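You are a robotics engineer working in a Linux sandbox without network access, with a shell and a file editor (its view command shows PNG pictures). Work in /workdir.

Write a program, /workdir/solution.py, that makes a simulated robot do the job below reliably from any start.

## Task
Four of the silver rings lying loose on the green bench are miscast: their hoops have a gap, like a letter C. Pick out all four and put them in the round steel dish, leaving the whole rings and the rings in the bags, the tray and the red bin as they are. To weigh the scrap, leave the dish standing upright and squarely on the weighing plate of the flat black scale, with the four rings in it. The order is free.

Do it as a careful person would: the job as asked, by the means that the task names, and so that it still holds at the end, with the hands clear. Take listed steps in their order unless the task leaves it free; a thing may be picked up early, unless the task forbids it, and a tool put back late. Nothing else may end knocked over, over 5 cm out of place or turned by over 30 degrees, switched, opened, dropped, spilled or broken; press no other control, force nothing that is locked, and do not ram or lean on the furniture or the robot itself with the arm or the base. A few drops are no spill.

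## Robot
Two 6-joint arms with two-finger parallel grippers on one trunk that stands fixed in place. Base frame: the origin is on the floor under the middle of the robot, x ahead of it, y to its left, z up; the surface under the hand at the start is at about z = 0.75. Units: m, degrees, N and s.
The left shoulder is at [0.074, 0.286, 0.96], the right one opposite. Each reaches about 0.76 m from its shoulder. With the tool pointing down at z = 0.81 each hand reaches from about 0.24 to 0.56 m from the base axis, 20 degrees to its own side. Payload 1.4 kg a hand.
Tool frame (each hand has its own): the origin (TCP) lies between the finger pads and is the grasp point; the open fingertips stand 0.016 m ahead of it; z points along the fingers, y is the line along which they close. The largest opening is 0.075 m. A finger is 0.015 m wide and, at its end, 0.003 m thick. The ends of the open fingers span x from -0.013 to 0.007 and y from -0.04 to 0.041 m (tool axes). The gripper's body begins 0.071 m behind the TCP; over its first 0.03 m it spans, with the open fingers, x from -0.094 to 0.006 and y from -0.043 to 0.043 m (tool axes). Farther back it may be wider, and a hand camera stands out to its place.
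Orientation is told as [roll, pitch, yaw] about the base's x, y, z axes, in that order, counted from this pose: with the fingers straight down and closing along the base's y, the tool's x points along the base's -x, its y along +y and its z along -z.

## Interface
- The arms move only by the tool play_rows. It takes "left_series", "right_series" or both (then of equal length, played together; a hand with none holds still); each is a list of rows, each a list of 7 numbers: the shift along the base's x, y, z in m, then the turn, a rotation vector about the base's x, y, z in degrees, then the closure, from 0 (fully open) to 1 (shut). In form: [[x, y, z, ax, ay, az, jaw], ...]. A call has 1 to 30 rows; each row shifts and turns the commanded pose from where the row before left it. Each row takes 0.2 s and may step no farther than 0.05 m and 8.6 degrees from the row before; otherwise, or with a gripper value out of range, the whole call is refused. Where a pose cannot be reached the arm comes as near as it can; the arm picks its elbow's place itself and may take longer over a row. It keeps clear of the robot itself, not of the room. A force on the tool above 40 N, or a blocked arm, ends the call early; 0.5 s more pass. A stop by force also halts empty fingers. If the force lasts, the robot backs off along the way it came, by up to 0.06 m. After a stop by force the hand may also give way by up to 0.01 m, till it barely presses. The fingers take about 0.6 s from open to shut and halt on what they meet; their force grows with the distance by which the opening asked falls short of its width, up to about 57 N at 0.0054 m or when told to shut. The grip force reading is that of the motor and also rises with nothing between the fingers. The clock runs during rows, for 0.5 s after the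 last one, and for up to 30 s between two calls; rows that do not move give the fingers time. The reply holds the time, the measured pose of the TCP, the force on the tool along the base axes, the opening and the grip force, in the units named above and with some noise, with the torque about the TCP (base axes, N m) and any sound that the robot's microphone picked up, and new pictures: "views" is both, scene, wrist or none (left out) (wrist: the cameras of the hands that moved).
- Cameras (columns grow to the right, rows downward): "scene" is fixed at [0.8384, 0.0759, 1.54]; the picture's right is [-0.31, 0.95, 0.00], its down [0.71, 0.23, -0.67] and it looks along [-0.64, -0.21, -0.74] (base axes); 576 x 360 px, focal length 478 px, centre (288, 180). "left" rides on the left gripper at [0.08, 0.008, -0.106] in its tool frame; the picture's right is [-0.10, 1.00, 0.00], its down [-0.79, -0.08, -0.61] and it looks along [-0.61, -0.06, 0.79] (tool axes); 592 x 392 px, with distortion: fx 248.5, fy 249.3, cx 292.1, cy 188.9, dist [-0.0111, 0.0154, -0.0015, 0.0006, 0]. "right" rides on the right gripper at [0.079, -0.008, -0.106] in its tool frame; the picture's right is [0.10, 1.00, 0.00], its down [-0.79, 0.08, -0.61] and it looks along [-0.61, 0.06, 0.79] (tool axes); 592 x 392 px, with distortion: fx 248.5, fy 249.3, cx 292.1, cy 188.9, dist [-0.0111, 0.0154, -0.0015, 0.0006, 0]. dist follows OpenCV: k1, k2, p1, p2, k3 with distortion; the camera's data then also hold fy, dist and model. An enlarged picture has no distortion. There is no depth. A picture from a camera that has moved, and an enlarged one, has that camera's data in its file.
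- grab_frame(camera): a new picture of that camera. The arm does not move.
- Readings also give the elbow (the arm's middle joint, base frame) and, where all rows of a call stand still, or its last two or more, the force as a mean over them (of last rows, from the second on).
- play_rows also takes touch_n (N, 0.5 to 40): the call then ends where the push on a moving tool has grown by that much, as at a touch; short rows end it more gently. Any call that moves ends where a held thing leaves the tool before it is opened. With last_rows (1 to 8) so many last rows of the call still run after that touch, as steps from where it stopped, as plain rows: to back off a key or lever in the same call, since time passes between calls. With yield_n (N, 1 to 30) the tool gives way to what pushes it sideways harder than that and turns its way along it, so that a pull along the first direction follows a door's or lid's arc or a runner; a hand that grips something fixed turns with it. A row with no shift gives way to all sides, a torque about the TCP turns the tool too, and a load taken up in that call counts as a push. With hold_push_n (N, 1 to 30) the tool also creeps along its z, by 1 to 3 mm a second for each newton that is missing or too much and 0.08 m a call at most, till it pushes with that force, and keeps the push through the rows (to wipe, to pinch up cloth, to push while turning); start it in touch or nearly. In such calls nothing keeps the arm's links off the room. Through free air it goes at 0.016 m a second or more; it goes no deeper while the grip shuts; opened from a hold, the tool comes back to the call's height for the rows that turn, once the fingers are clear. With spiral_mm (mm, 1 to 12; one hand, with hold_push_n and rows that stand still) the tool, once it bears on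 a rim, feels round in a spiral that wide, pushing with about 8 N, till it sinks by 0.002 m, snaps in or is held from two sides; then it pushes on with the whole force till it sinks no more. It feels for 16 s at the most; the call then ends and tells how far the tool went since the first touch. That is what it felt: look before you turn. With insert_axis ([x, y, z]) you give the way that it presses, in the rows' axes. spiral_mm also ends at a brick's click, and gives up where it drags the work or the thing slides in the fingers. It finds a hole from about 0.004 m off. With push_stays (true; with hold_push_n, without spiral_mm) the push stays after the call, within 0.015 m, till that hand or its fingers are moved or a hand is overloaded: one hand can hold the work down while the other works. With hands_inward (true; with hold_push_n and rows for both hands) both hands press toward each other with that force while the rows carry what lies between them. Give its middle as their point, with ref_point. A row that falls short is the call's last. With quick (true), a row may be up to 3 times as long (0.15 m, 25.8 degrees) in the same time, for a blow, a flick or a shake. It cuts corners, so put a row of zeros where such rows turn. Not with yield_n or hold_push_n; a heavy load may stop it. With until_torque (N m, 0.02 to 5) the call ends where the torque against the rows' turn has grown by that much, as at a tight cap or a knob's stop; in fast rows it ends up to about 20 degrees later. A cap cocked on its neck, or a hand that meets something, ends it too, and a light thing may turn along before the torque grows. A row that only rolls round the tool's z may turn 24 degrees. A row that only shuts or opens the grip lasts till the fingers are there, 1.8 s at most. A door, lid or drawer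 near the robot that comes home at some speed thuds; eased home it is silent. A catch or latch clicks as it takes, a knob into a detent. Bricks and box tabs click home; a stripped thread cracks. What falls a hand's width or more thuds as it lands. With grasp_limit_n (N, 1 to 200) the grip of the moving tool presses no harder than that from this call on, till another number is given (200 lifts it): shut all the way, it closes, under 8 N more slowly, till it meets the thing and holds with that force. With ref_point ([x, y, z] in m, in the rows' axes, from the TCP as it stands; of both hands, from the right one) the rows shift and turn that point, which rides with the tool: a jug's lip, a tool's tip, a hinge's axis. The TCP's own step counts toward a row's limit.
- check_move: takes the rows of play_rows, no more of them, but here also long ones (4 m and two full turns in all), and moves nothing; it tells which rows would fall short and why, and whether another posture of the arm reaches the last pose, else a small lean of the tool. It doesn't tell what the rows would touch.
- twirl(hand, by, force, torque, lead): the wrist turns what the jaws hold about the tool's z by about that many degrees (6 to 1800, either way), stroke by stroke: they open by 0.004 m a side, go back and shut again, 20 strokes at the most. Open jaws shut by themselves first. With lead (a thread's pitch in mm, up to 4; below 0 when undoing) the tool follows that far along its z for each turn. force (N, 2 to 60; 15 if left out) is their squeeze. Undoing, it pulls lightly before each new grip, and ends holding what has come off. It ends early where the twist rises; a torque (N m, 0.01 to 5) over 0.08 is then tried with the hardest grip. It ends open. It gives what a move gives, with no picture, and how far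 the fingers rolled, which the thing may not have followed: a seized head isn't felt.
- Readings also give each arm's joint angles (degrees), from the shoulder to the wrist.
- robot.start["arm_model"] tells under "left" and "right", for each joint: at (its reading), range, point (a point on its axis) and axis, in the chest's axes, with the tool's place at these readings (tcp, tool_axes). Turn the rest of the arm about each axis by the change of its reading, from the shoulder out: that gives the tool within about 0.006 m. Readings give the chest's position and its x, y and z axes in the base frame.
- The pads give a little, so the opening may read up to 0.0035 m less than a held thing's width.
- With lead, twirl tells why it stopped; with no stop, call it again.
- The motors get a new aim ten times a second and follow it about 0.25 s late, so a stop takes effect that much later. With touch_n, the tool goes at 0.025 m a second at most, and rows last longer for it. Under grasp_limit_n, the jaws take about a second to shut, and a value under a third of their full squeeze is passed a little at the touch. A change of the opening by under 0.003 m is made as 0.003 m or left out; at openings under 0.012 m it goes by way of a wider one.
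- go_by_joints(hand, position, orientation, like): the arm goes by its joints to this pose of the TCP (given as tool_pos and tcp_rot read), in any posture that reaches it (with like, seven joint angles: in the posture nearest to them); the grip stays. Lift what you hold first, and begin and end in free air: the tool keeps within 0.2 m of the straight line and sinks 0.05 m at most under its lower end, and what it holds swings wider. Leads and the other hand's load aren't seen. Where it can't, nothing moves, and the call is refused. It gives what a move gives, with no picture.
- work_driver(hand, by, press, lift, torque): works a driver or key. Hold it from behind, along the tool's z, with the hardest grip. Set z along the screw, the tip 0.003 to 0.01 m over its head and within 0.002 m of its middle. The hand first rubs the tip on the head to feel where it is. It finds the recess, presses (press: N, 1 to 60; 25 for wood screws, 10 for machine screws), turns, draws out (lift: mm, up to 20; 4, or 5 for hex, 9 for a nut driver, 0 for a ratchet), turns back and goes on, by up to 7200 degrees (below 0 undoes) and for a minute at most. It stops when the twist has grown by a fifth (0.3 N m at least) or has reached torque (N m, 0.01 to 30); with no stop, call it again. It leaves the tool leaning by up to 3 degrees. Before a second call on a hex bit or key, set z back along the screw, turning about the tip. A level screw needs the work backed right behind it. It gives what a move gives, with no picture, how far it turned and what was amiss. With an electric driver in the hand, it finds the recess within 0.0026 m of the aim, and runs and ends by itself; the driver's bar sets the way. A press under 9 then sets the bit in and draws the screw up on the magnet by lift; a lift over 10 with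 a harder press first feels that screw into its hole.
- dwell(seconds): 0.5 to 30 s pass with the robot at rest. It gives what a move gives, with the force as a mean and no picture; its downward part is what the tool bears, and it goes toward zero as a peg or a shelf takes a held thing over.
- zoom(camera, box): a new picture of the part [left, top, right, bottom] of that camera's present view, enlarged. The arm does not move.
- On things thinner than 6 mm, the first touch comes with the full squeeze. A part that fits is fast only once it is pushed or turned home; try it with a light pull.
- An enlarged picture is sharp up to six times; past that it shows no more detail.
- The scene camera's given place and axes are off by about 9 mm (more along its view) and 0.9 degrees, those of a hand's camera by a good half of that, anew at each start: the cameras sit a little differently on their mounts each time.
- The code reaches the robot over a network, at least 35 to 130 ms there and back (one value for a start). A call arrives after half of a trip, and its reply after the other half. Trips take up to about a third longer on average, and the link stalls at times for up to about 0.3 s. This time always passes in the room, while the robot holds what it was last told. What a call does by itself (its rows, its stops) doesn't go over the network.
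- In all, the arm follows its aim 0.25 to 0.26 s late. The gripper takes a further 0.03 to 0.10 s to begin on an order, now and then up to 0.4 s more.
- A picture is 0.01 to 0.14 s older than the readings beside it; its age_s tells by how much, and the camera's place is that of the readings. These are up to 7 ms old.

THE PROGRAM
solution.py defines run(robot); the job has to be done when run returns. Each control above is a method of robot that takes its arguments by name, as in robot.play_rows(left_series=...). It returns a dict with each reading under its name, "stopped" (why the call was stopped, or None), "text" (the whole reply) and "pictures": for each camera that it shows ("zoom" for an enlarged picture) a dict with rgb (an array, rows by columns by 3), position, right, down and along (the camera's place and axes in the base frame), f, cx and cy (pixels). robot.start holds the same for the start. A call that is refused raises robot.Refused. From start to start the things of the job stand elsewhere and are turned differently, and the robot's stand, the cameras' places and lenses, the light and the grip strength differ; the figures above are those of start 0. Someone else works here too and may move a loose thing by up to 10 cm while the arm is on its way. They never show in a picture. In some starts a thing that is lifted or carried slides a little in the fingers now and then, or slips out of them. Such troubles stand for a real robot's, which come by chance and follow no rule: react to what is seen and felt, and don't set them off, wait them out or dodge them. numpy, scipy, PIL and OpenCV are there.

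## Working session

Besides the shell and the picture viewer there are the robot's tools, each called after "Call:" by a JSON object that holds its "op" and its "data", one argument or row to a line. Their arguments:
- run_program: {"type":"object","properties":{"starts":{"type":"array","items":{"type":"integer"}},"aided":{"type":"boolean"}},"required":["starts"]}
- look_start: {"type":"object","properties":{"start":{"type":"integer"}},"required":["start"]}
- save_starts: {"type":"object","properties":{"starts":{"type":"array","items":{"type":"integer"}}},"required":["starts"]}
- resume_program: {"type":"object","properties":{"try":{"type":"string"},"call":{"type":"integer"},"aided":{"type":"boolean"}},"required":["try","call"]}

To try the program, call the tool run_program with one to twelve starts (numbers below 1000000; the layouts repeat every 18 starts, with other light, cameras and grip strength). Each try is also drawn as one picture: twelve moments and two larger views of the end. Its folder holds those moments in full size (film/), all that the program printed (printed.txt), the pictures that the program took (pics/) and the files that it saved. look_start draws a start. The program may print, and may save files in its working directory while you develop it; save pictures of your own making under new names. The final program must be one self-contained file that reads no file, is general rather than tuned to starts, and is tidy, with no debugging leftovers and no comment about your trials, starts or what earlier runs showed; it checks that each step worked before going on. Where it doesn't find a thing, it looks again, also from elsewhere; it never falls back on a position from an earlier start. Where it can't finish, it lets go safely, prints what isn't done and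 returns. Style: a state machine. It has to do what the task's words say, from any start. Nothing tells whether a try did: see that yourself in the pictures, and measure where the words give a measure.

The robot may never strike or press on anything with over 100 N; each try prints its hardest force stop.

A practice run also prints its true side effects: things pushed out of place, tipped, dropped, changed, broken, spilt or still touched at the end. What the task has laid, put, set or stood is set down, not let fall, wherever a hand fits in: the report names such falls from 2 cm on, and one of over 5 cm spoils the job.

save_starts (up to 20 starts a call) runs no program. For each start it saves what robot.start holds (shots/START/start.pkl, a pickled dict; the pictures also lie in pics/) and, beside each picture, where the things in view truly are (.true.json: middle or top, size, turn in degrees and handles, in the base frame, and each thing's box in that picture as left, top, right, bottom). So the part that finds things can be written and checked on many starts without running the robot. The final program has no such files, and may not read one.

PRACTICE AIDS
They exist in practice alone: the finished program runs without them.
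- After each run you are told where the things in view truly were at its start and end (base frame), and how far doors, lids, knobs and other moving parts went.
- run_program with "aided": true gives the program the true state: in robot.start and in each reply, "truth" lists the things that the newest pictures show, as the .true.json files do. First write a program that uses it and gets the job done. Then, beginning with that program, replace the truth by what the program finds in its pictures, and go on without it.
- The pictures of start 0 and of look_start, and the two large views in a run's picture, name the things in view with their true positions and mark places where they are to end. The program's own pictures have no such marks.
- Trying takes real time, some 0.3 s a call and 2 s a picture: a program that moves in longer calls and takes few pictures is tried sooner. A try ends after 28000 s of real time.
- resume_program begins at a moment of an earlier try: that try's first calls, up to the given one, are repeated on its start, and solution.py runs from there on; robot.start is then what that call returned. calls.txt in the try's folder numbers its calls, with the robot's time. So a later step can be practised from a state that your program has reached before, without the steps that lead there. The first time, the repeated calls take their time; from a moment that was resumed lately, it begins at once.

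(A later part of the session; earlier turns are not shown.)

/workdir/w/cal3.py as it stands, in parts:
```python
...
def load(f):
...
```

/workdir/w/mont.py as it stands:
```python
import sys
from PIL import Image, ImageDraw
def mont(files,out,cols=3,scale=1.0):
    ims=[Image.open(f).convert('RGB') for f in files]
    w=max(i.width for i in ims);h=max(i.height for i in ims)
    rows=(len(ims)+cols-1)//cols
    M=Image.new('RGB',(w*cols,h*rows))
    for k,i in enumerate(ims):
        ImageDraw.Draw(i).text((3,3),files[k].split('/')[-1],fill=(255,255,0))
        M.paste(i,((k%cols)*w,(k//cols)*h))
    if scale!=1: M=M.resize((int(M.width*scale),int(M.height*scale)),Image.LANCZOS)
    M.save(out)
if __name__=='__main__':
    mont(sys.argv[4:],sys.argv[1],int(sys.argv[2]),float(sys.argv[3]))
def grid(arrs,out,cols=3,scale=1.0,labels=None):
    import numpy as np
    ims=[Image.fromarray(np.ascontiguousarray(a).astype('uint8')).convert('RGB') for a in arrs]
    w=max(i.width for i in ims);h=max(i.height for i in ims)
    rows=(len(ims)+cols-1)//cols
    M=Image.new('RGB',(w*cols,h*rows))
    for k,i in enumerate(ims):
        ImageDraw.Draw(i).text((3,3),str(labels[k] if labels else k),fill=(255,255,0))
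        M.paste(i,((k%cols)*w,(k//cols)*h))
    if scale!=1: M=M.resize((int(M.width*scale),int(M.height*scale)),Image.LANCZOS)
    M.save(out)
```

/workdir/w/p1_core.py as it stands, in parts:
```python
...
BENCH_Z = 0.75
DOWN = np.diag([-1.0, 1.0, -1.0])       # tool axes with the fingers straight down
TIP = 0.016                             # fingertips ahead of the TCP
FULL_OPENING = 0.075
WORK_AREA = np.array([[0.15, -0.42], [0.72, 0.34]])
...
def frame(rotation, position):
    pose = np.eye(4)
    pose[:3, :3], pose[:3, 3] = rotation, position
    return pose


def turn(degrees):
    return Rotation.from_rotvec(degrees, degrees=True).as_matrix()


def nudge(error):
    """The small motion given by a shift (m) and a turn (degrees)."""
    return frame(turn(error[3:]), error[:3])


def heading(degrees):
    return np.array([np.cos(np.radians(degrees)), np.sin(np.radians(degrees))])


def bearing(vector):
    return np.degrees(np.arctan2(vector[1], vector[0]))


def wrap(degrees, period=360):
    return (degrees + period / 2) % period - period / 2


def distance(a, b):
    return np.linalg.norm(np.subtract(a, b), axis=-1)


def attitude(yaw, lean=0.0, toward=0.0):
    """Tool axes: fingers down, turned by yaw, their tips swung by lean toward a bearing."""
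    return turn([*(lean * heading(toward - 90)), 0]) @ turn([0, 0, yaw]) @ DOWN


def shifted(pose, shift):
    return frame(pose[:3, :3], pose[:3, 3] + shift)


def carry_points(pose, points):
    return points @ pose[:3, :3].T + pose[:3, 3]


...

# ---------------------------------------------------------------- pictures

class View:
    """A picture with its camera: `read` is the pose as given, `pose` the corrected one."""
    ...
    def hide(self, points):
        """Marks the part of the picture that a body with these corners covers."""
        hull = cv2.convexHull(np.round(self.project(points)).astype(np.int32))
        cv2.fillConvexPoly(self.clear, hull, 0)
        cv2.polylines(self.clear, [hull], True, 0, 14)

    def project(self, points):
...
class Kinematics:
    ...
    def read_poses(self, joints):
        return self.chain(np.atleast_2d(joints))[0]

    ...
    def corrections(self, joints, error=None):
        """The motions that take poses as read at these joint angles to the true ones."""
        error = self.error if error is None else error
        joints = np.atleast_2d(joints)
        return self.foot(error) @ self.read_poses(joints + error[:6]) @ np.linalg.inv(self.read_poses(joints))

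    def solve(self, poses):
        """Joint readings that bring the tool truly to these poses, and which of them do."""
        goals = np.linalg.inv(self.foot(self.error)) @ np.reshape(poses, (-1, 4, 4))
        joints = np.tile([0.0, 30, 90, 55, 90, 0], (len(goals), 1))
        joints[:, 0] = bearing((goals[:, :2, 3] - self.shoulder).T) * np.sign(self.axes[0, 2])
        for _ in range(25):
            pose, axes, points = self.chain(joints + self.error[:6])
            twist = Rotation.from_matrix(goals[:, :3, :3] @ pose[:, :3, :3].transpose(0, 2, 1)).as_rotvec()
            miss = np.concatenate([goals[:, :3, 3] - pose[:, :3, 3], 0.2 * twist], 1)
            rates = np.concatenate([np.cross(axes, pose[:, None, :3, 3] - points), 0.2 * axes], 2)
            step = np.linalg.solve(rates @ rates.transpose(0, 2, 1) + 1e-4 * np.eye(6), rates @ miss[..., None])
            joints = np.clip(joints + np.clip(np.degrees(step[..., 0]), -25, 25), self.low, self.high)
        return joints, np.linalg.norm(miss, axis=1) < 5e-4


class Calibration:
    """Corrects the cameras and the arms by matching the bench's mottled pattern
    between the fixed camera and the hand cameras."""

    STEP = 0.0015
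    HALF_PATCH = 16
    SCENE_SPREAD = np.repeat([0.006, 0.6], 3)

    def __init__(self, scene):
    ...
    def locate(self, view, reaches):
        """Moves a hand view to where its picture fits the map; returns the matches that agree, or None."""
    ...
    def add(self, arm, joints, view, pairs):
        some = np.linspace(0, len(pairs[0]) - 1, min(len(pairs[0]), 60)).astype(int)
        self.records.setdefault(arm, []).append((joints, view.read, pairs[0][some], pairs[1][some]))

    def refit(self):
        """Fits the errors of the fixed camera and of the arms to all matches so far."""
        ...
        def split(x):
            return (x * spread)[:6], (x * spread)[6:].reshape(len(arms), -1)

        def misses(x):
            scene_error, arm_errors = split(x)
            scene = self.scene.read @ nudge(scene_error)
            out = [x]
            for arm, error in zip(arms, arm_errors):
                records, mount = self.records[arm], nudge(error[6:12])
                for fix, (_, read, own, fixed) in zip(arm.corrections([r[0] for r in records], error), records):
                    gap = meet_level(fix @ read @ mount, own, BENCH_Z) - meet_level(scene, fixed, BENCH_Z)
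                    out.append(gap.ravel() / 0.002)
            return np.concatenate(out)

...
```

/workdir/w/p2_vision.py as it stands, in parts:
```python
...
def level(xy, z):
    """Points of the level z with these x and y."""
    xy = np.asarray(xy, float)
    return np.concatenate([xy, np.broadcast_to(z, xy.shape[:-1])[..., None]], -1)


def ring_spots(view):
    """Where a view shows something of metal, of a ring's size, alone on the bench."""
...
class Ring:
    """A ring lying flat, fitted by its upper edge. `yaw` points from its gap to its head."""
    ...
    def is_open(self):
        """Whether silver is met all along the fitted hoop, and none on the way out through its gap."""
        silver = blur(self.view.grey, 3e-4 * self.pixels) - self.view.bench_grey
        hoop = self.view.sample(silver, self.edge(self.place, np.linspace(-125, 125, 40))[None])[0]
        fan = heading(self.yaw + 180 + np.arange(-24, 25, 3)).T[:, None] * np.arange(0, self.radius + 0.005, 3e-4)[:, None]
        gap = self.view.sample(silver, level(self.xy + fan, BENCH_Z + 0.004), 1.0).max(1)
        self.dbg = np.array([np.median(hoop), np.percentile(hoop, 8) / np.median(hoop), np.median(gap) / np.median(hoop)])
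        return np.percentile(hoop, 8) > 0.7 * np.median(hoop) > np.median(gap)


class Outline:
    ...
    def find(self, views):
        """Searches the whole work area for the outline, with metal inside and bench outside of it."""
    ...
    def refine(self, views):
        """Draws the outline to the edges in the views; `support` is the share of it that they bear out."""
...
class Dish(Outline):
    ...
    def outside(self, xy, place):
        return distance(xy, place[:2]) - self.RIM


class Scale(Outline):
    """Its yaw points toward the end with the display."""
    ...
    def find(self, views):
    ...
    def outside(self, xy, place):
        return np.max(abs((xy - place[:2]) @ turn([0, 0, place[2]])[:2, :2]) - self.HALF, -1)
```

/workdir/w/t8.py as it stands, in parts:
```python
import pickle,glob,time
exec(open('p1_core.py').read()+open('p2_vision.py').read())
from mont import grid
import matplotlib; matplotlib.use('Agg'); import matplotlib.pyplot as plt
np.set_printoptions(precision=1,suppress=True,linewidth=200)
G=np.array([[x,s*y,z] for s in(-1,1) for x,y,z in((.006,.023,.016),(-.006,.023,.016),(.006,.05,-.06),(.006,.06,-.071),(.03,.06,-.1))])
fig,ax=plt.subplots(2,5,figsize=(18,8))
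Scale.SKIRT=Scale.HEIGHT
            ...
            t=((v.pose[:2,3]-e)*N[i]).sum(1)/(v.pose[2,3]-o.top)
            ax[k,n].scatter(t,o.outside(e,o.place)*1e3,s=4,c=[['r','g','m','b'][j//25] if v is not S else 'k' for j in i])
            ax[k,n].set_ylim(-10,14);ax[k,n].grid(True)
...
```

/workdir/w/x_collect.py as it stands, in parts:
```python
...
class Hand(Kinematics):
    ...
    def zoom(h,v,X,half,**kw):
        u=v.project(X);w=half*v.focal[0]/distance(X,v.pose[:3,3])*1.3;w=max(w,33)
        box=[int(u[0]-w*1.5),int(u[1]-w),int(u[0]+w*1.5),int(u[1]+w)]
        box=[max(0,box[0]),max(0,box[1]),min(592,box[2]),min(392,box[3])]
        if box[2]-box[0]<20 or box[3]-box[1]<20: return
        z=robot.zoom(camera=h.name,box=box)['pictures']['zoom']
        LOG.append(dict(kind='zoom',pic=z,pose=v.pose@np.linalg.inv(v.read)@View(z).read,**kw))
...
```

View /workdir/w/a.png

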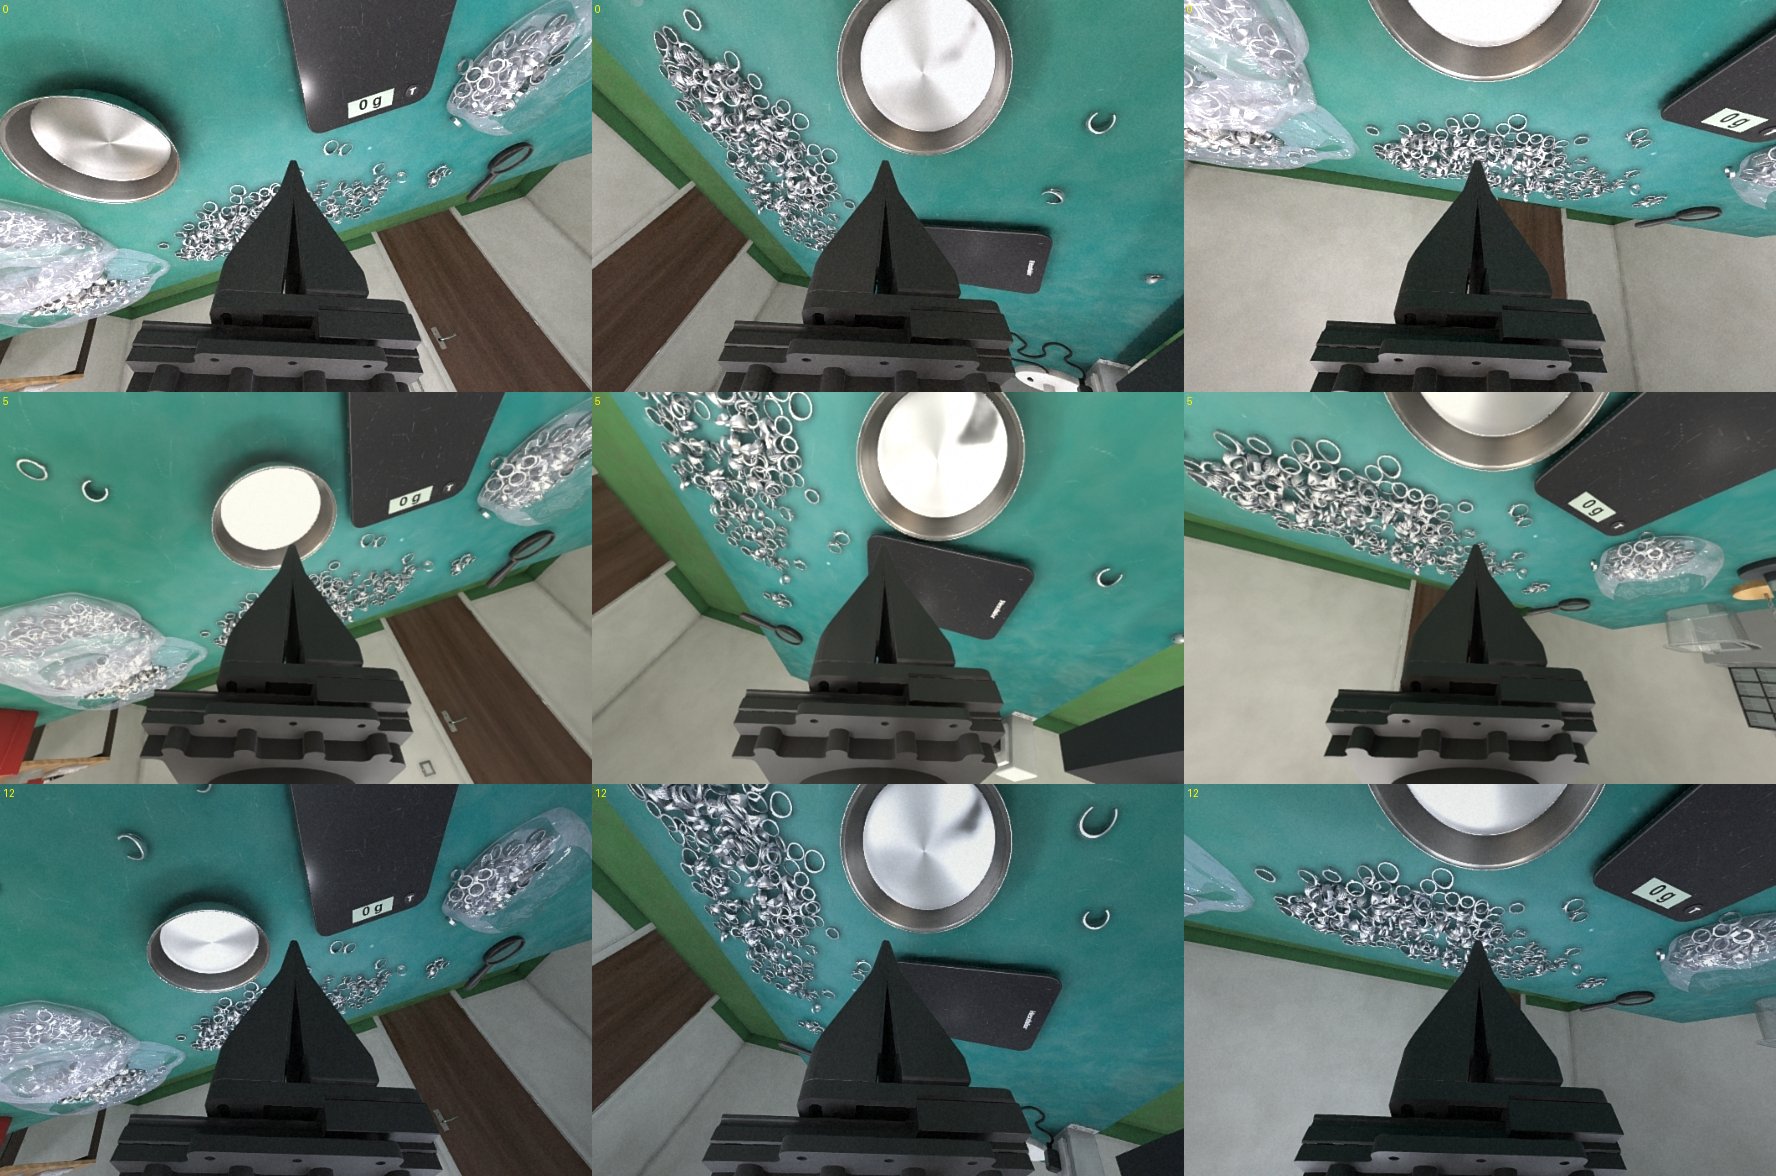

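```bash
cd /workdir/w; python3 - <<'E'
t=open('t8.py').read()
t=t.replace("import matplotlib; matplotlib.use('Agg'); import matplotlib.pyplot as plt\n","").replace("fig,ax=plt.subplots(2,5,figsize=(18,8))","""IM=np.full((2,5,300,280,3),255,np.uint8)
for k in range(2):
  for n in range(5):
    for y in range(-10,15,2): cv2.line(IM[k,n],(0,175-y*12),(279,175-y*12),(0,0,0) if y==0 else (215,215,215))
    for x in (-1,-.5,0,.5,1): cv2.line(IM[k,n],(int(140+x*100),0),(int(140+x*100),299),(0,0,0) if x==0 else (215,215,215))""")
a=t.index("            ax[k,n].scatter")
t=t[:a]+"""            for x,y,j in zip(t,o.outside(e,o.place)*1e3,i): cv2.circle(IM[k,n],(int(140+x*100),int(175-y*12)),1,[(255,0,0),(0,160,0),(255,0,255),(0,0,255)][j//25] if v is not S else (0,0,0),-1)
grid(IM.reshape(10,300,280,3),'a.png',5)
"""
open('t8.py','w').write(t)
E
python3 t8.py
```

```text
(no output)
```

View /workdir/w/a.png

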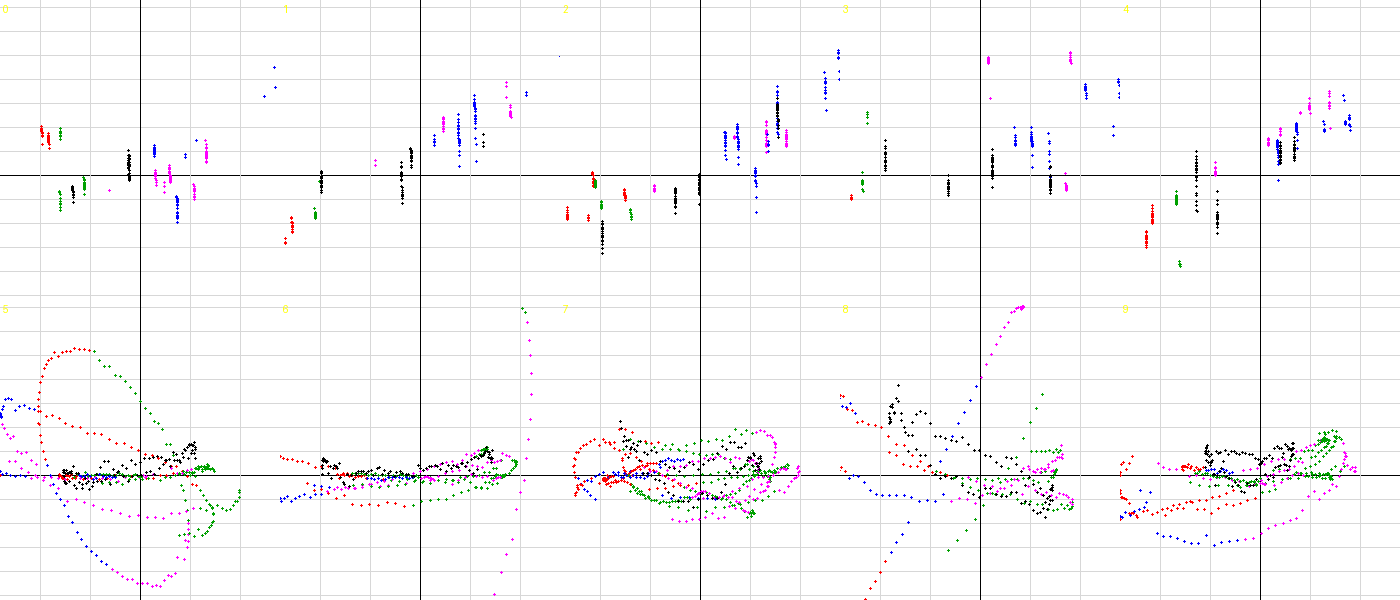

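```bash
cd /workdir/w; cat > t9.py <<'E'
import pickle,numpy as np
exec(open('p1_core.py').read())
np.set_printoptions(precision=1,suppress=True,linewidth=200)
for st in (0,1,5,7,12):
    log=pickle.load(open(f'../runs/004_start{st}/log.pkl','rb'))
    M=[e for e in log if e['kind']=='move']
    for k,e in enumerate(M):
        bad=[l for l in e['text'].split('\n') if 'reach' in l or 'stop' in l.lower() or 'short' in l]
        if bad or st==12: print(st,k,e['joints']-e['q'],[b[:330] for b in bad])
        elif k and ('reach' in M[k-1]['text']): print(st,k,'next',e['joints']-e['q'])
print(M[3]['text'])
E
python3 t9.py
```

```text
1 8 [ -7.1 -19.   14.5  -6.8   0.9  -0. ] ['stops so far: 1, the hardest at 40 N', 'stopped in row 6 (right hand): the force on the tool passed its limit at 40 N (the readings are from after the stop); the commanded pose is now the measured one']
1 9 [ 0.2  1.3 -0.6  0.1 -0.3  0.1] ['stops so far: 1, the hardest at 40 N']
1 10 [-0.1  0.4 -1.6  1.  -0.4  0.3] ['stops so far: 1, the hardest at 40 N']
1 11 [-0.  -0.4  0.2 -0.3 -0.4 -0.1] ['stops so far: 1, the hardest at 40 N']
1 12 [-0.1  0.7 -1.9  1.4 -0.2  0.6] ['stops so far: 1, the hardest at 40 N']
1 13 [ 0.1  2.2 -2.8  1.8 -0.3 -0.4] ['stops so far: 1, the hardest at 40 N']
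7 9 [ -5.3 -18.3   2.8   0.5   7.2  -1.7] ['stops so far: 1, the hardest at 48 N', 'stopped in row 6 (right hand): the force on the tool passed its limit at 48 N (the readings are from after the stop); the commanded pose is now the measured one']
7 10 [ 0.3  2.1 -0.5  0.3 -1.4  1. ] ['stops so far: 1, the hardest at 48 N']
7 11 [ 0.1 -0.8  2.6 -1.  -1.8 -0.2] ['stops so far: 1, the hardest at 48 N']
7 12 [ 0.4  1.  -0.7  1.1 -0.4  1.6] ['stops so far: 1, the hardest at 48 N']
7 13 [ 0.4 -0.1  2.1  3.9 -1.7  0.2] ['stops so far: 1, the hardest at 48 N']
12 0 [ 0.1  0.5 -0.3 -0.3  0.6  0.2] []
12 1 [-0.   0.6 -0.6 -0.1  0.   0.2] []
12 2 [-0.  -0.5  0.4  0.  -0.2  0.3] []
12 3 [-0.1 -0.3  0.4 -0.3  0.1 -0.4] []
12 4 [ 0.2  0.6 -0.4  0.2 -0.2 -0.2] []
12 5 [-0.  -0.7  0.8  0.1 -0.2 -0.2] []
12 6 [ 0.  -0.6 -0.2 -0.1 -0.1 -0.1] []
12 7 [ 0.   0.6 -0.7  0.8  0.   0.5] []
12 8 [-0.2 -0.6  0.2 -0.  -0.1  0. ] []
12 9 [-0.   1.6 -1.4  0.6 -0.1 -0. ] []
12 10 [-0.1  0.6 -0.5  0.3 -0.1  0.2] []
12 11 [-0.2 -0.9  0.3 -0.2 -0.  -0.6] []
12 12 [-0.  -0.5  0.3  0.6 -0.1  0.4] []
12 13 [ 0.1 -0.3 -0.1  0.1 -0.  -0.4] []
clock: 13.4
left_tool_pos: [0.2527, 0.3417, 0.9894]
left_tcp_rot: [0.6, 0.0, 0.1]
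left_ft_force: [0.6, 0.5, -0.2]
left_mean force: [1.76, -0.09, 0.04]
left_torque: [0.07, 0.0, -0.02]
left_width: 0.0
left_grip_force: 44.7
left_joint angles: [-9.6, -7.0, 0.0, 109.0, 77.9, 90.6, -9.5]
left_elbow: [0.0479, 0.2979, 1.2219]
right_tool_pos: [0.2698, -0.0525, 0.9666]
right_tcp_rot: [2.1, 0.9, 68.9]
right_ft_force: [-3.0, -3.9, -1.7]
right_mean force: [-3.61, -4.78, -2.63]
right_torque: [0.02, -0.06, 0.05]
right_width: 0.0
right_grip_force: 40.7
right_joint angles: [51.2, 22.4, 0.0, 81.0, 78.2, 88.2, -17.7]
right_elbow: [0.1361, -0.206, 1.2042]
right joints allow a turn about the tool's z of: [140.0, -100.0]
chest position: [-0.0001, -0.0001, 0.9598]
chest axes: [[1.0, 0.0, 0.0], [0.0, 1.0, 0.0], [0.0, 0.0, 1.0]]
```

```bash
cd /workdir/w; python3 - <<'E'
s=open('p1_core.py').read()
s=s.replace('''        """Joint readings that bring the tool truly to these poses, and which of them do."""''','''        """Joint readings that bring the tool truly to these poses, and by how much each falls short."""''')
s=s.replace("return joints, np.linalg.norm(miss, axis=1) < 5e-4","return joints, np.linalg.norm(miss, axis=1)")
# move Calibration to its own part, after the hand
a=s.index('class Calibration');cal=s[a:];s=s[:a].rstrip()+'\n'
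open('p1_core.py','w').write(s)
cal=cal.replace('''                records, mount = self.records[arm], nudge(error[6:12])
''','''                records, mount = self.records[arm], nudge(error[6:12])
                out.append(arm.tip_misses(error))
''')
open('p4_cal.py','w').write('\n\n'+cal)
v=open('p2_vision.py').read()
v=v.replace("np.percentile(hoop, 8) > 0.7 * np.median(hoop) > np.median(gap)","np.percentile(hoop, 8) > 0.7 * np.median(hoop) and np.median(gap) < 0.85 * np.median(hoop)")
open('p2_vision.py','w').write(v)
E
cat > p3_hand.py <<'E'


class Trouble(Exception):
    """A step did not go as it should."""


def gripper_points(opening):
    """Points on the fingers, the gripper's body and its camera, in the tool frame."""
    points = []
    for height in np.r_[0:0.05:0.005, 0.058, 0.066, 0.075, 0.087]:
        back = np.interp(height, [0, 0.058, 0.075], [-0.0055, -0.056, -0.094])
        thickness = np.interp(height, [0, 0.027, 0.07], [0.003, 0.0085, 0.03])
        for x in np.linspace(back, 0.0065, min(int(height / 0.008) + 2, 7)):
            points += [[x, side * (opening / 2 + y), TIP - height] for side in (-1, 1) for y in (0, thickness)]
    return np.array(points + [[x, y, -0.092] for x in (0.065, 0.095) for y in (-0.02, 0.02)])


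def backed(pose, z):
    """The pose drawn back along the fingers till the TCP is at least this high."""
    return shifted(pose, pose[:3, 2] * max(z - pose[2, 3], 0) / pose[2, 2])


class Hand(Kinematics):
    """Moves an arm. Poses are true ones; `command` holds the joint readings last asked for,
    and `trim` how far that had to be beyond the goal against sag and friction."""

    CRUISE_Z = 0.845
    APEXES = np.array([[0.006, side * (FULL_OPENING / 2 + 0.001), TIP] for side in (-1, 1)])

    def __init__(self, robot, name):
        start = robot.start
        super().__init__(start["arm_model"][name], frame(np.transpose(start["chest axes"]), start["chest position"]))
        self.robot, self.name = robot, name
        self.note(start)
        self.command, self.trim, self.closure = self.joints, np.zeros(6), 0.0
        self.mount = np.linalg.inv(self.read_poses(self.joints)[0]) @ View(start["pictures"][name]).read
        self.apex_rays = None

    def note(self, reply):
        self.joints = np.array(reply[self.name + "_joint angles"])[self.used]
        self.width = reply[self.name + "_width"]

    @property
    def pose(self):
        return self.corrections(self.joints)[0] @ self.read_poses(self.joints)[0]

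    def place(self, view, joints):
        view.pose = self.corrections(joints)[0] @ view.read @ nudge(self.error[6:12])
        return view

    def picture(self):
        view = View(self.robot.grab_frame(camera=self.name)["pictures"][self.name])
        view.hide(carry_points(self.read_poses(self.joints)[0], gripper_points(self.width)[:-4]))
        return self.place(view, self.joints)

    def close_up(self, view, point, half):
        """An enlarged picture of what lies within `half` of a point of the present view."""
        middle = view.project(point)
        span = max(half * view.focal[0] / view.rays(point)[2], 33) * np.array([1.5, 1])
        corner = np.clip(middle - span, 0, view.size - 2 * span)
        box = [int(v) for v in (*corner, *(corner + 2 * span))]
        return self.place(View(self.robot.zoom(camera=self.name, box=box)["pictures"]["zoom"]), self.joints)

    def apexes_seen(self, error):
        points = carry_points(np.linalg.inv(self.mount @ nudge(error[6:12])), self.APEXES)
        return points[:, :2] / points[:, 2:]

    def tip_misses(self, error):
        return [] if self.apex_rays is None else (self.apexes_seen(error) - self.apex_rays).ravel() / 0.0005

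    def measure_tips(self, views):
        """Finds the open fingertips, which are dark in every view, to learn how the camera sits."""
        green = np.sort([view.rgb[..., 1] for view in views], axis=0)[-2]
        focal, centre = views[0].focal, views[0].centre
        rays = []
        for u, v in np.round(self.apexes_seen(np.zeros(12)) * focal + centre).astype(int):
            window = green[v - 22:v + 26, u - 24:u + 25]
            dark, bright = np.percentile(window, [2, 60])
            cover = np.clip((bright - window) / (bright - dark) * 2 - 0.5, 0, 1)
            _, labels = cv2.connectedComponents((cover > 0.25).astype(np.uint8))
            cover *= labels == labels[-1, window[-1].argmin()]
            widths = cover.sum(1)
            top = np.argmax(widths > 1.5)
            row = top - (widths[top] - 1.5) / (widths[top] - widths[top - 1])
            column = np.average(np.arange(cover.shape[1]), weights=cover[top:top + 2].sum(0))
            rays.append((np.array([u - 24 + column, v - 22 + row]) - centre) / focal)
        self.apex_rays = np.array(rays)

    def send(self, rows, **options):
        for first in range(0, len(rows), 30):
            series = [[*map(float, row), self.closure] for row in rows[first:first + 30]]
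            reply = self.robot.play_rows(**{self.name + "_series": series}, **options)
            self.note(reply)
            if reply["stopped"]:
                self.command, self.trim = self.joints, np.zeros(6)
                raise Trouble(f"the arm stopped: {reply['stopped']}")

    def play(self, commands, pace, rest):
        """Goes through joint commands, easing in and out, the height changing evenly."""
        rows = []
        for command in commands:
            command = np.clip(command, self.low - 2, self.high + 2)
            begin, end = self.read_poses([self.command, command])
            length = max(distance(begin[:3, 3], end[:3, 3]), abs(command - self.command).max() / 150)
            share = (1 - np.cos(np.linspace(0, np.pi, int(1.6 * length / pace) + 2))) / 2
            poses = self.read_poses(self.command + np.outer(share, command - self.command))
            poses[:, 2, 3] = begin[2, 3] + share * (end[2, 3] - begin[2, 3])
            for a, b in zip(poses, poses[1:]):
                twist = Rotation.from_matrix(b[:3, :3] @ a[:3, :3].T).as_rotvec(degrees=True)
                parts = int(max(np.linalg.norm(twist) / 8.4, distance(a[:3, 3], b[:3, 3]) / 0.048)) + 1
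                rows += [np.r_[b[:3, 3] - a[:3, 3], twist] / parts] * parts
            self.command = command
        self.send(rows + [np.zeros(6)] * rest)

    def move(self, *goals, pace=0.04, rest=1):
        joints, short = self.solve(goals)
        if short.max() > 0.02:
            raise Trouble("a pose is out of reach")
        self.play(joints + self.trim, pace, rest)

    def travel(self, goal, opening=None):
        """Goes to a pose by way of a height that clears all on the bench."""
        if opening is not None:
            self.closure = 1 - opening / FULL_OPENING
        self.trim = np.zeros(6)
        ends = [backed(pose, self.CRUISE_Z) for pose in (self.pose, goal) if pose[2, 3] < self.CRUISE_Z - 0.005]
        self.move(*ends, goal, rest=2)

    def settle(self, goal, tolerance):
        """Makes up for sag and friction till the tool is this near to the goal."""
        wanted = self.solve(goal)[0][0]
        for _ in range(5):
            if distance(self.pose[:3, 3], goal[:3, 3]) < tolerance:
                return
            self.trim = np.clip(self.command + 0.9 * (wanted - self.joints) - wanted, -6, 6)
            self.play([wanted + self.trim], 0.01, 1)

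    def set_jaws(self, opening, **options):
        self.closure = 1 - opening / FULL_OPENING
        self.send([np.zeros(6)] * 3, **options)
E
cat > p5_job.py <<'E'


# ---------------------------------------------------------------- planning

def lowest(pose, opening):
    return carry_points(pose, gripper_points(opening))[:, 2].min()


def standing(axes, xy, z, opening):
    """The tool pose with the fingers' ends above xy and their lowest corner at the height z."""
    pose = frame(axes, level(xy, 0.0) - axes @ [-0.001, 0, TIP - 0.003])
    return shifted(pose, [0, 0, z - lowest(pose, opening)])


def room(points, dish=None, scale=None, rings=()):
    """The distance from each set of points to the robot's trunk and the things named."""
    xy, z = points[..., :2], points[..., 2]

    def gap(beside, above):
        return np.hypot(np.maximum(beside, 0), np.maximum(above, 0)).min(-1)

    gaps = [gap(xy[..., 0] - TRUNK_FRONT, abs(z - np.mean(TRUNK_Z)) - np.ptp(TRUNK_Z) / 2)]
    if dish:
        wall = np.interp(z, [dish.base, dish.top], [dish.FLOOR, dish.RIM])
        gaps.append(gap(abs(distance(xy, dish.xy) - wall) - 0.002, z - dish.top))
    if scale:
        gaps.append(gap(scale.outside(xy, scale.place) - 0.002, z - scale.top))
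    gaps += [gap(distance(xy, ring) - 0.012, z - BENCH_Z - Ring.HEIGHT) for ring in rings]
    return np.min(gaps, axis=0)


def swept(poses, opening, rise=0.045):
    """The gripper's points as it comes down along its fingers to each pose."""
    own = np.concatenate([gripper_points(opening) - [0, 0, back] for back in np.linspace(0, rise, 4)])
    return np.array([carry_points(pose, own) for pose in poses])


def sight_lines(hand, poses, point):
    return np.array([np.linspace(point, (pose @ hand.mount)[:3, 3], 25)[2:] for pose in poses])


def crowding(gaps, ample=0.015):
    return 12 * np.maximum(1 - gaps / ample, 0) ** 2 + 1000 * (gaps < 0.002)


def cheapest(hand, poses, costs, rise=0.0):
    """The reachable pose of least cost, with that cost; strained joints and long ways count too."""
    joints, short = hand.solve(poses)
    if rise:
        short = np.maximum(short, hand.solve([backed(pose, pose[2, 3] + rise) for pose in poses])[1])
    strain = np.maximum(1 - np.minimum(joints - hand.low, hand.high - joints) / 8, 0) ** 2
    costs = costs + 2 * strain.sum(1) + (abs(joints - hand.joints).max(1) / 200) ** 2 + 1000 * (short > 5e-4)
    if costs.min() >= 1000:
        raise Trouble("no free pose is in reach")
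    return poses[costs.argmin()], costs.min()


# ---------------------------------------------------------------- the job

class Job:
    """A state machine: each state is a method that returns the next one."""

    RINGS = 4
    PARKS = {"left": frame(DOWN, [0.25, 0.34, 0.99]), "right": frame(DOWN, [0.24, -0.36, 0.99])}
    SURVEY = [frame(attitude(*angles), position) for position, angles in (
        ([0.25, -0.20, 0.97], (0,)), ([0.25, 0.03, 0.95], (0,)), ([0.27, -0.02, 0.88], (80,)),
        ([0.40, 0.05, 0.95], (5, 15, 45)), ([0.42, -0.15, 0.95], (-20,)), ([0.36, -0.16, 0.87], (100, 15, 200)))]
    HOVER = 0.028

    def __init__(self, robot):
        self.robot = robot
        self.idle, self.hand = Hand(robot, "left"), Hand(robot, "right")
        self.calibration = self.dish = self.scale = None
        self.spots, self.whole, self.laid = [], [], []
        self.ring = self.grasp = None
        self.surveys = 0

    def run(self):
        state = self.map_bench
        while state:
            state = state()

    # ------------------------------------------------------------ looking

    def scene(self):
        view = View(self.robot.grab_frame(camera="scene")["pictures"]["scene"])
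        if self.calibration:
            view.pose = self.calibration.scene.pose
        return view

    def calibrate(self, view, joints, reaches):
        pairs = self.calibration.locate(self.hand.place(view, joints), reaches)
        if pairs:
            self.calibration.add(self.hand, joints, view, pairs)
            self.calibration.refit()
        self.hand.place(view, joints)
        return bool(pairs)

    def look(self):
        view = self.hand.picture()
        self.calibrate(view, self.hand.joints, (8,))
        self.note_spots(view)
        return view

    def note_spots(self, view):
        for spot in ring_spots(view):
            if all(distance(spot, known) > 0.02 for known in self.spots + self.whole):
                self.spots.append(spot)

    def forget(self, spot):
        self.spots = [other for other in self.spots if distance(other, spot) > 0.02]

    def look_at(self, point, span):
        """Brings the hand camera above a point, at the distance `span`, and takes a picture."""
        hand = self.hand
        out = bearing(point[:2] - hand.shoulder)
        poses, slants = [], []
        for roll in range(-100, 101, 20):
            for lean in (0, 10, 20, 30):
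                axes = attitude(out + roll, lean, out)
                sight = axes @ turn([0, -15, 0])[:, 2]
                poses.append(frame(axes, point - span * sight - axes @ hand.mount[:3, 3]))
                slants.append(np.degrees(np.arccos(-sight[2])))
        costs = ((np.array(slants) / 15) ** 2 + crowding(room(swept(poses, 0.05), self.dish, self.scale))
                 + crowding(room(sight_lines(hand, poses, point)), 0.03) / 100)
        hand.travel(cheapest(hand, poses, costs)[0], FULL_OPENING)
        return self.look()

    def ring_near(self, view, xy):
        return Ring(self.hand.close_up(view, level(xy, Ring.MIDDLE_Z), 0.03), xy)

    # ------------------------------------------------------------ states

    def map_bench(self):
        for hand in (self.idle, self.hand):
            hand.travel(self.PARKS[hand.name], FULL_OPENING)
        self.calibration = Calibration(self.scene())
        return self.survey

    def survey(self):
        hand, shots = self.hand, []
        for pose in self.SURVEY:
            hand.travel(pose, FULL_OPENING)
            shots.append((hand.picture(), hand.joints))
        hand.measure_tips([view for view, _ in shots])
        missed = [shot for shot in shots if not self.calibrate(*shot, (30, 6))]
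        missed = [shot for shot in missed if not self.calibrate(*shot, (30, 6))]
        views = [hand.place(*shot) for shot in shots] + [self.calibration.scene]
        self.dish, self.scale = Dish([0, 0, 0]).find(views), Scale([0, 0, 0]).find(views)
        for view in views:
            self.note_spots(view)
        self.surveys += 1
        return self.inspect

    def inspect(self):
        if len(self.laid) == self.RINGS:
            return self.size_up
        if not self.spots:
            return self.survey if self.surveys < 2 else None
        spot = min(self.spots, key=lambda xy: xy[0])
        view = self.look_at(level(spot, Ring.MIDDLE_Z), 0.22)
        spot = min(ring_spots(view) + [spot], key=lambda xy: distance(xy, spot) or 0.02)
        self.ring = self.ring_near(view, spot)
        self.forget(spot)
        if self.ring.miscast:
            return self.hover
        if self.ring.fit > 0.2:
            self.whole.append(self.ring.xy)
        return self.inspect

    def hover(self):
        hand, ring = self.hand, self.ring
        opening = 2 * ring.radius + 0.018
        choices = np.array([(twist, lean) for twist in range(0, 360, 10) for lean in (-25, -17, -9, 0, 9, 17, 25, 30)])
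        poses = [standing(attitude(ring.yaw + twist, lean, ring.yaw + twist), ring.xy, BENCH_Z, opening)
                 for twist, lean in choices]
        hovers = [backed(pose, pose[2, 3] + self.HOVER) for pose in poses]
        costs = ((wrap(choices[:, 0], 180) / 22) ** 2 + (choices[:, 1] / 15) ** 2
                 + crowding(room(swept(poses, opening), self.dish, self.scale, self.spots + self.whole))
                 + crowding(room(sight_lines(hand, hovers, level(ring.xy, BENCH_Z)), self.dish)) / 150)
        self.grasp = cheapest(hand, poses, costs, 0.05)[0]
        hand.travel(backed(self.grasp, self.grasp[2, 3] + self.HOVER), opening)
        view = self.look()
        self.ring = self.ring_near(view, ring.xy)
        self.forget(ring.xy)
        if not self.ring.miscast:
            return self.inspect
        self.grasp = shifted(self.grasp, level(self.ring.xy - ring.xy, 0.0))
        return self.pinch

    def pinch(self):
        hand = self.hand
        hand.settle(backed(self.grasp, self.grasp[2, 3] + self.HOVER), 0.003)
        for height, tolerance in ((0.016, 0.002), (0.003, 0.0012), (0.0, 0.0012)):
            goal = backed(self.grasp, self.grasp[2, 3] + height)
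            hand.move(goal, pace=0.01)
            hand.settle(goal, tolerance)
        hand.set_jaws(0.0, grasp_limit_n=20)
        return self.carry

    def carry(self):
        hand, dish = self.hand, self.dish
        opening = hand.width + 0.012
        out = bearing(dish.xy - hand.shoulder)
        choices = np.array([(way, roll, lean) for way in range(0, 360, 30) for roll in range(-90, 91, 30) for lean in (0, 10, 20, 28)])
        poses = [standing(attitude(out + roll, lean, out), dish.xy + 0.028 * heading(way), BENCH_Z + 0.006, opening)
                 for way, roll, lean in choices]
        apart = np.array([min([distance(0.028 * heading(way), other) for other in self.laid] + [1]) for way in choices[:, 0]])
        costs = (choices[:, 2] / 20) ** 2 + crowding(room(swept(poses, opening), dish)) + 15 * np.maximum(1 - apart / 0.038, 0)
        drop = cheapest(hand, poses, costs, 0.045)[0]
        up = backed(self.grasp, self.grasp[2, 3] + 0.05)
        hand.move(up, pace=0.015)
        hand.settle(up, 0.002)
        over = backed(drop, drop[2, 3] + 0.044)
        hand.move(over, pace=0.025, rest=2)
        view = self.look()
        hand.settle(over, 0.003)
        hand.move(drop, pace=0.015)
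        hand.settle(drop, 0.003)
        hand.set_jaws(opening)
        self.laid.append(carry_points(drop, np.array([0, 0, TIP]))[:2] - dish.xy)
        return self.inspect

    def size_up(self):
        view = self.look_at(level(self.scale.xy, self.scale.top), 0.3)
        self.scale.refine([view])
        view = self.look_at(level(self.dish.xy, self.dish.top), 0.27)
        self.dish.refine([view])
        self.hand.close_up(view, level(self.dish.xy, self.dish.base), 0.07)
        return self.grip_dish

    def rim_poses(self, xy, base, side, extra=(0,)):
        out = bearing(self.hand.shoulder - xy)
        poses, costs = [], []
        for way in range(-90, 91, 10):
            for more in extra:
                axes = attitude(out + way + side * 90, Dish.FLARE + more, out + way + 180)
                rim = level(xy + (Dish.RIM - 0.001) * heading(out + way), base + Dish.HEIGHT)
                poses.append(frame(axes, rim - axes @ [-0.005, 0, TIP - 0.022]))
                costs.append((way / 60) ** 2 + (more / 2) ** 2)
        return poses, np.array(costs)

    def grip_dish(self):
        hand, dish, scale = self.hand, self.dish, self.scale
        plans = []
        for side in (-1, 1):
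            try:
                poses, costs = self.rim_poses(dish.xy, dish.base, side, (0, 3, 6, 9))
                pick = cheapest(hand, poses, costs + crowding(room(swept(poses, 0.03), None, scale)), 0.035)
                put = cheapest(hand, *self.rim_poses(scale.pan, scale.top, side, (0, 3, 6, 9)), 0.02)
                plans.append((pick[1] + put[1], pick[0], put[0]))
            except Trouble:
                continue
        _, pick, put = min(plans, key=lambda plan: plan[0])
        above = backed(pick, pick[2, 3] + 0.035)
        hand.travel(above, 0.03)
        self.look()
        hand.settle(above, 0.003)
        hand.move(pick, pace=0.012)
        hand.settle(pick, 0.0015)
        hand.set_jaws(0.0, grasp_limit_n=200)
        self.look()
        up = shifted(pick, [0, 0, 0.035])
        hand.move(up, pace=0.008)
        hand.settle(up, 0.003)
        self.look()
        over = shifted(put, [0, 0, 0.017])
        hand.move(over, pace=0.015)
        hand.settle(over, 0.002)
        self.look()
        hand.move(shifted(put, [0, 0, -0.002]), pace=0.005, rest=2)
        self.look()
        hand.set_jaws(0.025)
        hand.move(backed(put, put[2, 3] + 0.035), pace=0.012)
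        self.dish = Dish([*scale.pan, 0], scale.top)
        view = self.look_at(level(scale.pan, self.dish.top), 0.27)
        self.hand.close_up(view, level(self.dish.xy, self.dish.base), 0.07)
        hand.travel(self.PARKS["right"])
        self.scene()
E
sed -i 's/^FULL_OPENING = 0.075/FULL_OPENING = 0.075\nTRUNK_FRONT, TRUNK_Z = 0.162, (0.785, 0.855)/' p1_core.py
cat > x_debug.py <<'E'


import pickle, time, traceback
LOG = []
np.set_printoptions(precision=1, suppress=True, linewidth=170)
class Spy:
    def __init__(s, robot): s.r = robot; s.start = robot.start; s.Refused = robot.Refused; s.n = 0; s.job = None; s.state = ''; s.clock = 0
    def __getattr__(s, name):
        def call(**kw):
            r = getattr(s.r, name)(**kw); s.n += 1; s.clock = r.get('clock', s.clock)
            e = dict(n=s.n, call=name, state=s.state, kw=kw, reply={k: v for k, v in r.items() if k != 'text'})
            if s.job: e.update(error=s.job.hand.error.copy(), command=s.job.hand.command.copy(), joints=s.job.hand.joints.copy(), width=s.job.hand.width)
            LOG.append(e)
            odd = [k + ': ' + str(v) for k, v in r.items() if 'reach' in k or 'sound' in k or 'heard' in k]
            if r.get('stopped') or odd: print('   !', s.n, s.state, str(r.get('stopped'))[:150], [o[:150] for o in odd])
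            return r
        return call
def run(robot):
    spy = Spy(robot); job = Job(spy); spy.job = job
    def wrapped(name):
        f = getattr(job, name)
        def g(*a):
            spy.state = name; nxt = f(*a); h = job.hand; extra = ''
            if name in ('inspect', 'hover') and job.ring is not None: r = job.ring; extra = '%s y%.0f r%.1f f%.2f %s %s' % ((r.xy * 1e3).round(1), r.yaw, r.radius * 1e3, r.fit, (r.dbg * 100).astype(int), r.miscast)
            if name == 'survey': extra = 'dish %s %.2f scale %s %.1f %.2f spots %s mount %s' % (job.dish.xy * 1e3, job.dish.support, job.scale.xy * 1e3, wrap(job.scale.place[2]), job.scale.support, (np.array(job.spots) * 1e3).round().astype(int).tolist(), h.error[6:9] * 1e3)
            if name == 'pinch': extra = 'off %s w %.1f lean %.0f rel %.0f' % ((h.pose[:3, 3] - job.grasp[:3, 3]) * 1e3, h.width * 1e3, np.degrees(np.arccos(-job.grasp[2, 2])), wrap(bearing(job.grasp[:2, 1]) - 90 - job.ring.yaw, 180))
            print(spy.n, '%.0fs' % spy.clock, name, extra)
            LOG.append(dict(call='state', state=name, dish=job.dish and (job.dish.place.copy(), job.dish.base), scale=job.scale and job.scale.place.copy(), ring=job.ring and job.ring.place.copy(), grasp=job.grasp, scene=job.calibration and job.calibration.scene.pose))
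            return nxt
        setattr(job, name, g)
    for name in STATES: wrapped(name)
    try: job.run()
    except Exception: traceback.print_exc(); print(traceback.format_exc()[-600:])
    pickle.dump(dict(log=LOG, start=robot.start), open('log.pkl', 'wb'))
STATES = ['map_bench', 'survey', 'inspect', 'hover', 'pinch', 'carry', 'size_up', 'grip_dish']
E
cat > build.sh <<'E'
cd /workdir/w; cat p1_core.py p3_hand.py p4_cal.py p2_vision.py p5_job.py > lib.py; cat lib.py ${1:-x_debug.py} > ../solution.py; python3 -c "import ast;ast.parse(open('/workdir/solution.py').read())"
E
sh build.sh
cat > t10.py <<'E'
import pickle,time
from lib import *
np.set_printoptions(precision=1,suppress=True,linewidth=200)
class Rb: pass
for st in range(18):
    rb=Rb();rb.start=pickle.load(open(f'../shots/{st}/start.pkl','rb'))
    h=Hand(rb,'right')
    if st==0:
        q,m=h.solve(Job.SURVEY);print(q,m*1e3)
    v=View(rb.start['pictures']['right'])
    try:
        h.measure_tips([v,v]);print(st,((h.apex_rays-h.apexes_seen(h.error))*248).round(1).tolist(), h.mount[:3,3]*1e3)
    except Exception as e: print(st,e)
E
python3 t10.py
```

```text
[[ 23.1  -3.8 110.5  73.3  90.   23.1]
 [ 54.6  30.1  73.2  76.7  90.   54.6]
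 [ 56.   28.9  91.1  60.   90.  -24. ]
 [ 42.4  46.5  46.   72.5  89.3  37.5]
 [ 18.6  35.1  65.4  79.5  90.   38.6]
 [ 30.8  33.7  88.4  72.7  87.2 -69.6]] [0. 0. 0. 0. 0. 0.]
0 [[-5.3, -2.8], [1.4, -1.6]] [  80.7   -9.  -106.2]
1 [[-2.2, 1.3], [-0.4, 1.5]] [  78.7   -8.6 -105.7]
2 [[11.5, 1.0], [4.8, 1.1]] [  80.8   -7.  -105.6]
3 [[15.1, -15.8], [3.6, -6.5]] [  80.7   -8.2 -105.8]
4 [[0.2, 0.5], [22.8, -20.9]] [  79.3   -8.9 -106.2]
5 [[0.9, -6.9], [0.9, -7.6]] [  79.1   -6.6 -106. ]
6 [[22.1, -18.9], [1.6, 8.7]] [  79.2   -6.5 -106.3]
7 [[-5.7, 5.1], [-14.9, 3.4]] [  77.6   -7.9 -105.7]
8 [[4.6, 8.6], [3.9, 7.0]] [  80.8   -7.6 -106.1]
9 [[-3.4, -4.7], [6.6, -3.5]] [  78.2   -8.  -106.3]
10 [[5.0, 4.6], [-14.6, 0.1]] [  78.2   -8.  -105.9]
11 [[21.5, -5.0], [9.6, -0.3]] [  80.8   -8.1 -106.1]
12 [[-4.8, -5.2], [8.8, -3.9]] [  80.4   -7.1 -106.3]
13 [[-4.7, -11.7], [-20.7, -17.9]] [  80.    -8.8 -106.4]
14 [[-7.2, -1.4], [2.9, 0.3]] [  78.6   -8.5 -106.1]
15 [[-5.7, 2.5], [-12.9, 3.3]] [  78.    -6.9 -105.8]
16 [[-0.5, -6.7], [4.2, -5.5]] [  80.7   -8.  -105.8]
17 [[-1.6, 1.9], [-7.5, -0.7]] [  80.    -6.8 -105.7]
```

```bash
cd /workdir/w; python3 - <<'E'
s=open('p3_hand.py').read()
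s=s.replace("np.linalg.inv(self.read_poses(self.joints)[0]) @ View","np.linalg.inv(self.read) @ View")
s=s.replace('''        self.width = reply[self.name + "_width"]
''','''        self.width = reply[self.name + "_width"]
        axes = Rotation.from_euler("xyz", reply[self.name + "_tcp_rot"], degrees=True).as_matrix() @ DOWN
        self.read = frame(axes, reply[self.name + "_tool_pos"])
''')
s=s.replace("return self.corrections(self.joints)[0] @ self.read_poses(self.joints)[0]","return self.corrections(self.joints)[0] @ self.read")
s=s.replace("view.hide(carry_points(self.read_poses(self.joints)[0], ","view.hide(carry_points(self.read, ")
open('p3_hand.py','w').write(s)
E
sh build.sh; cat > t10.py <<'E'
import pickle,time
from lib import *
np.set_printoptions(precision=2,suppress=True,linewidth=200)
class Rb: pass
for st in range(0,18,3):
    rb=Rb();rb.start=pickle.load(open(f'../shots/{st}/start.pkl','rb'))
    h=Hand(rb,'right');print(h.mount[:3,3]*1e3,Rotation.from_matrix(h.mount[:3,:3]).as_rotvec(degrees=True),(h.read-h.read_poses(h.joints)[0])[:3,3]*1e3)
E
python3 t10.py
```

```text
[  80.79   -8.76 -106.02] [-30.5  -27.7   81.06] [ 0.02 -0.25  0.19]
[  80.97   -8.35 -105.86] [-30.48 -27.77  81.11] [ 0.44 -0.09  0.06]
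[  79.3    -6.48 -106.17] [-30.59 -27.79  81.08] [0.07 0.02 0.09]
[  77.93   -8.14 -105.71] [-30.56 -27.67  81.15] [-0.37  0.24  0.51]
[  80.69   -7.25 -106.  ] [-30.59 -27.72  81.07] [0.33 0.17 0.41]
[  77.82   -7.21 -105.84] [-30.51 -27.53  81.1 ] [0.01 0.22 0.14]
```

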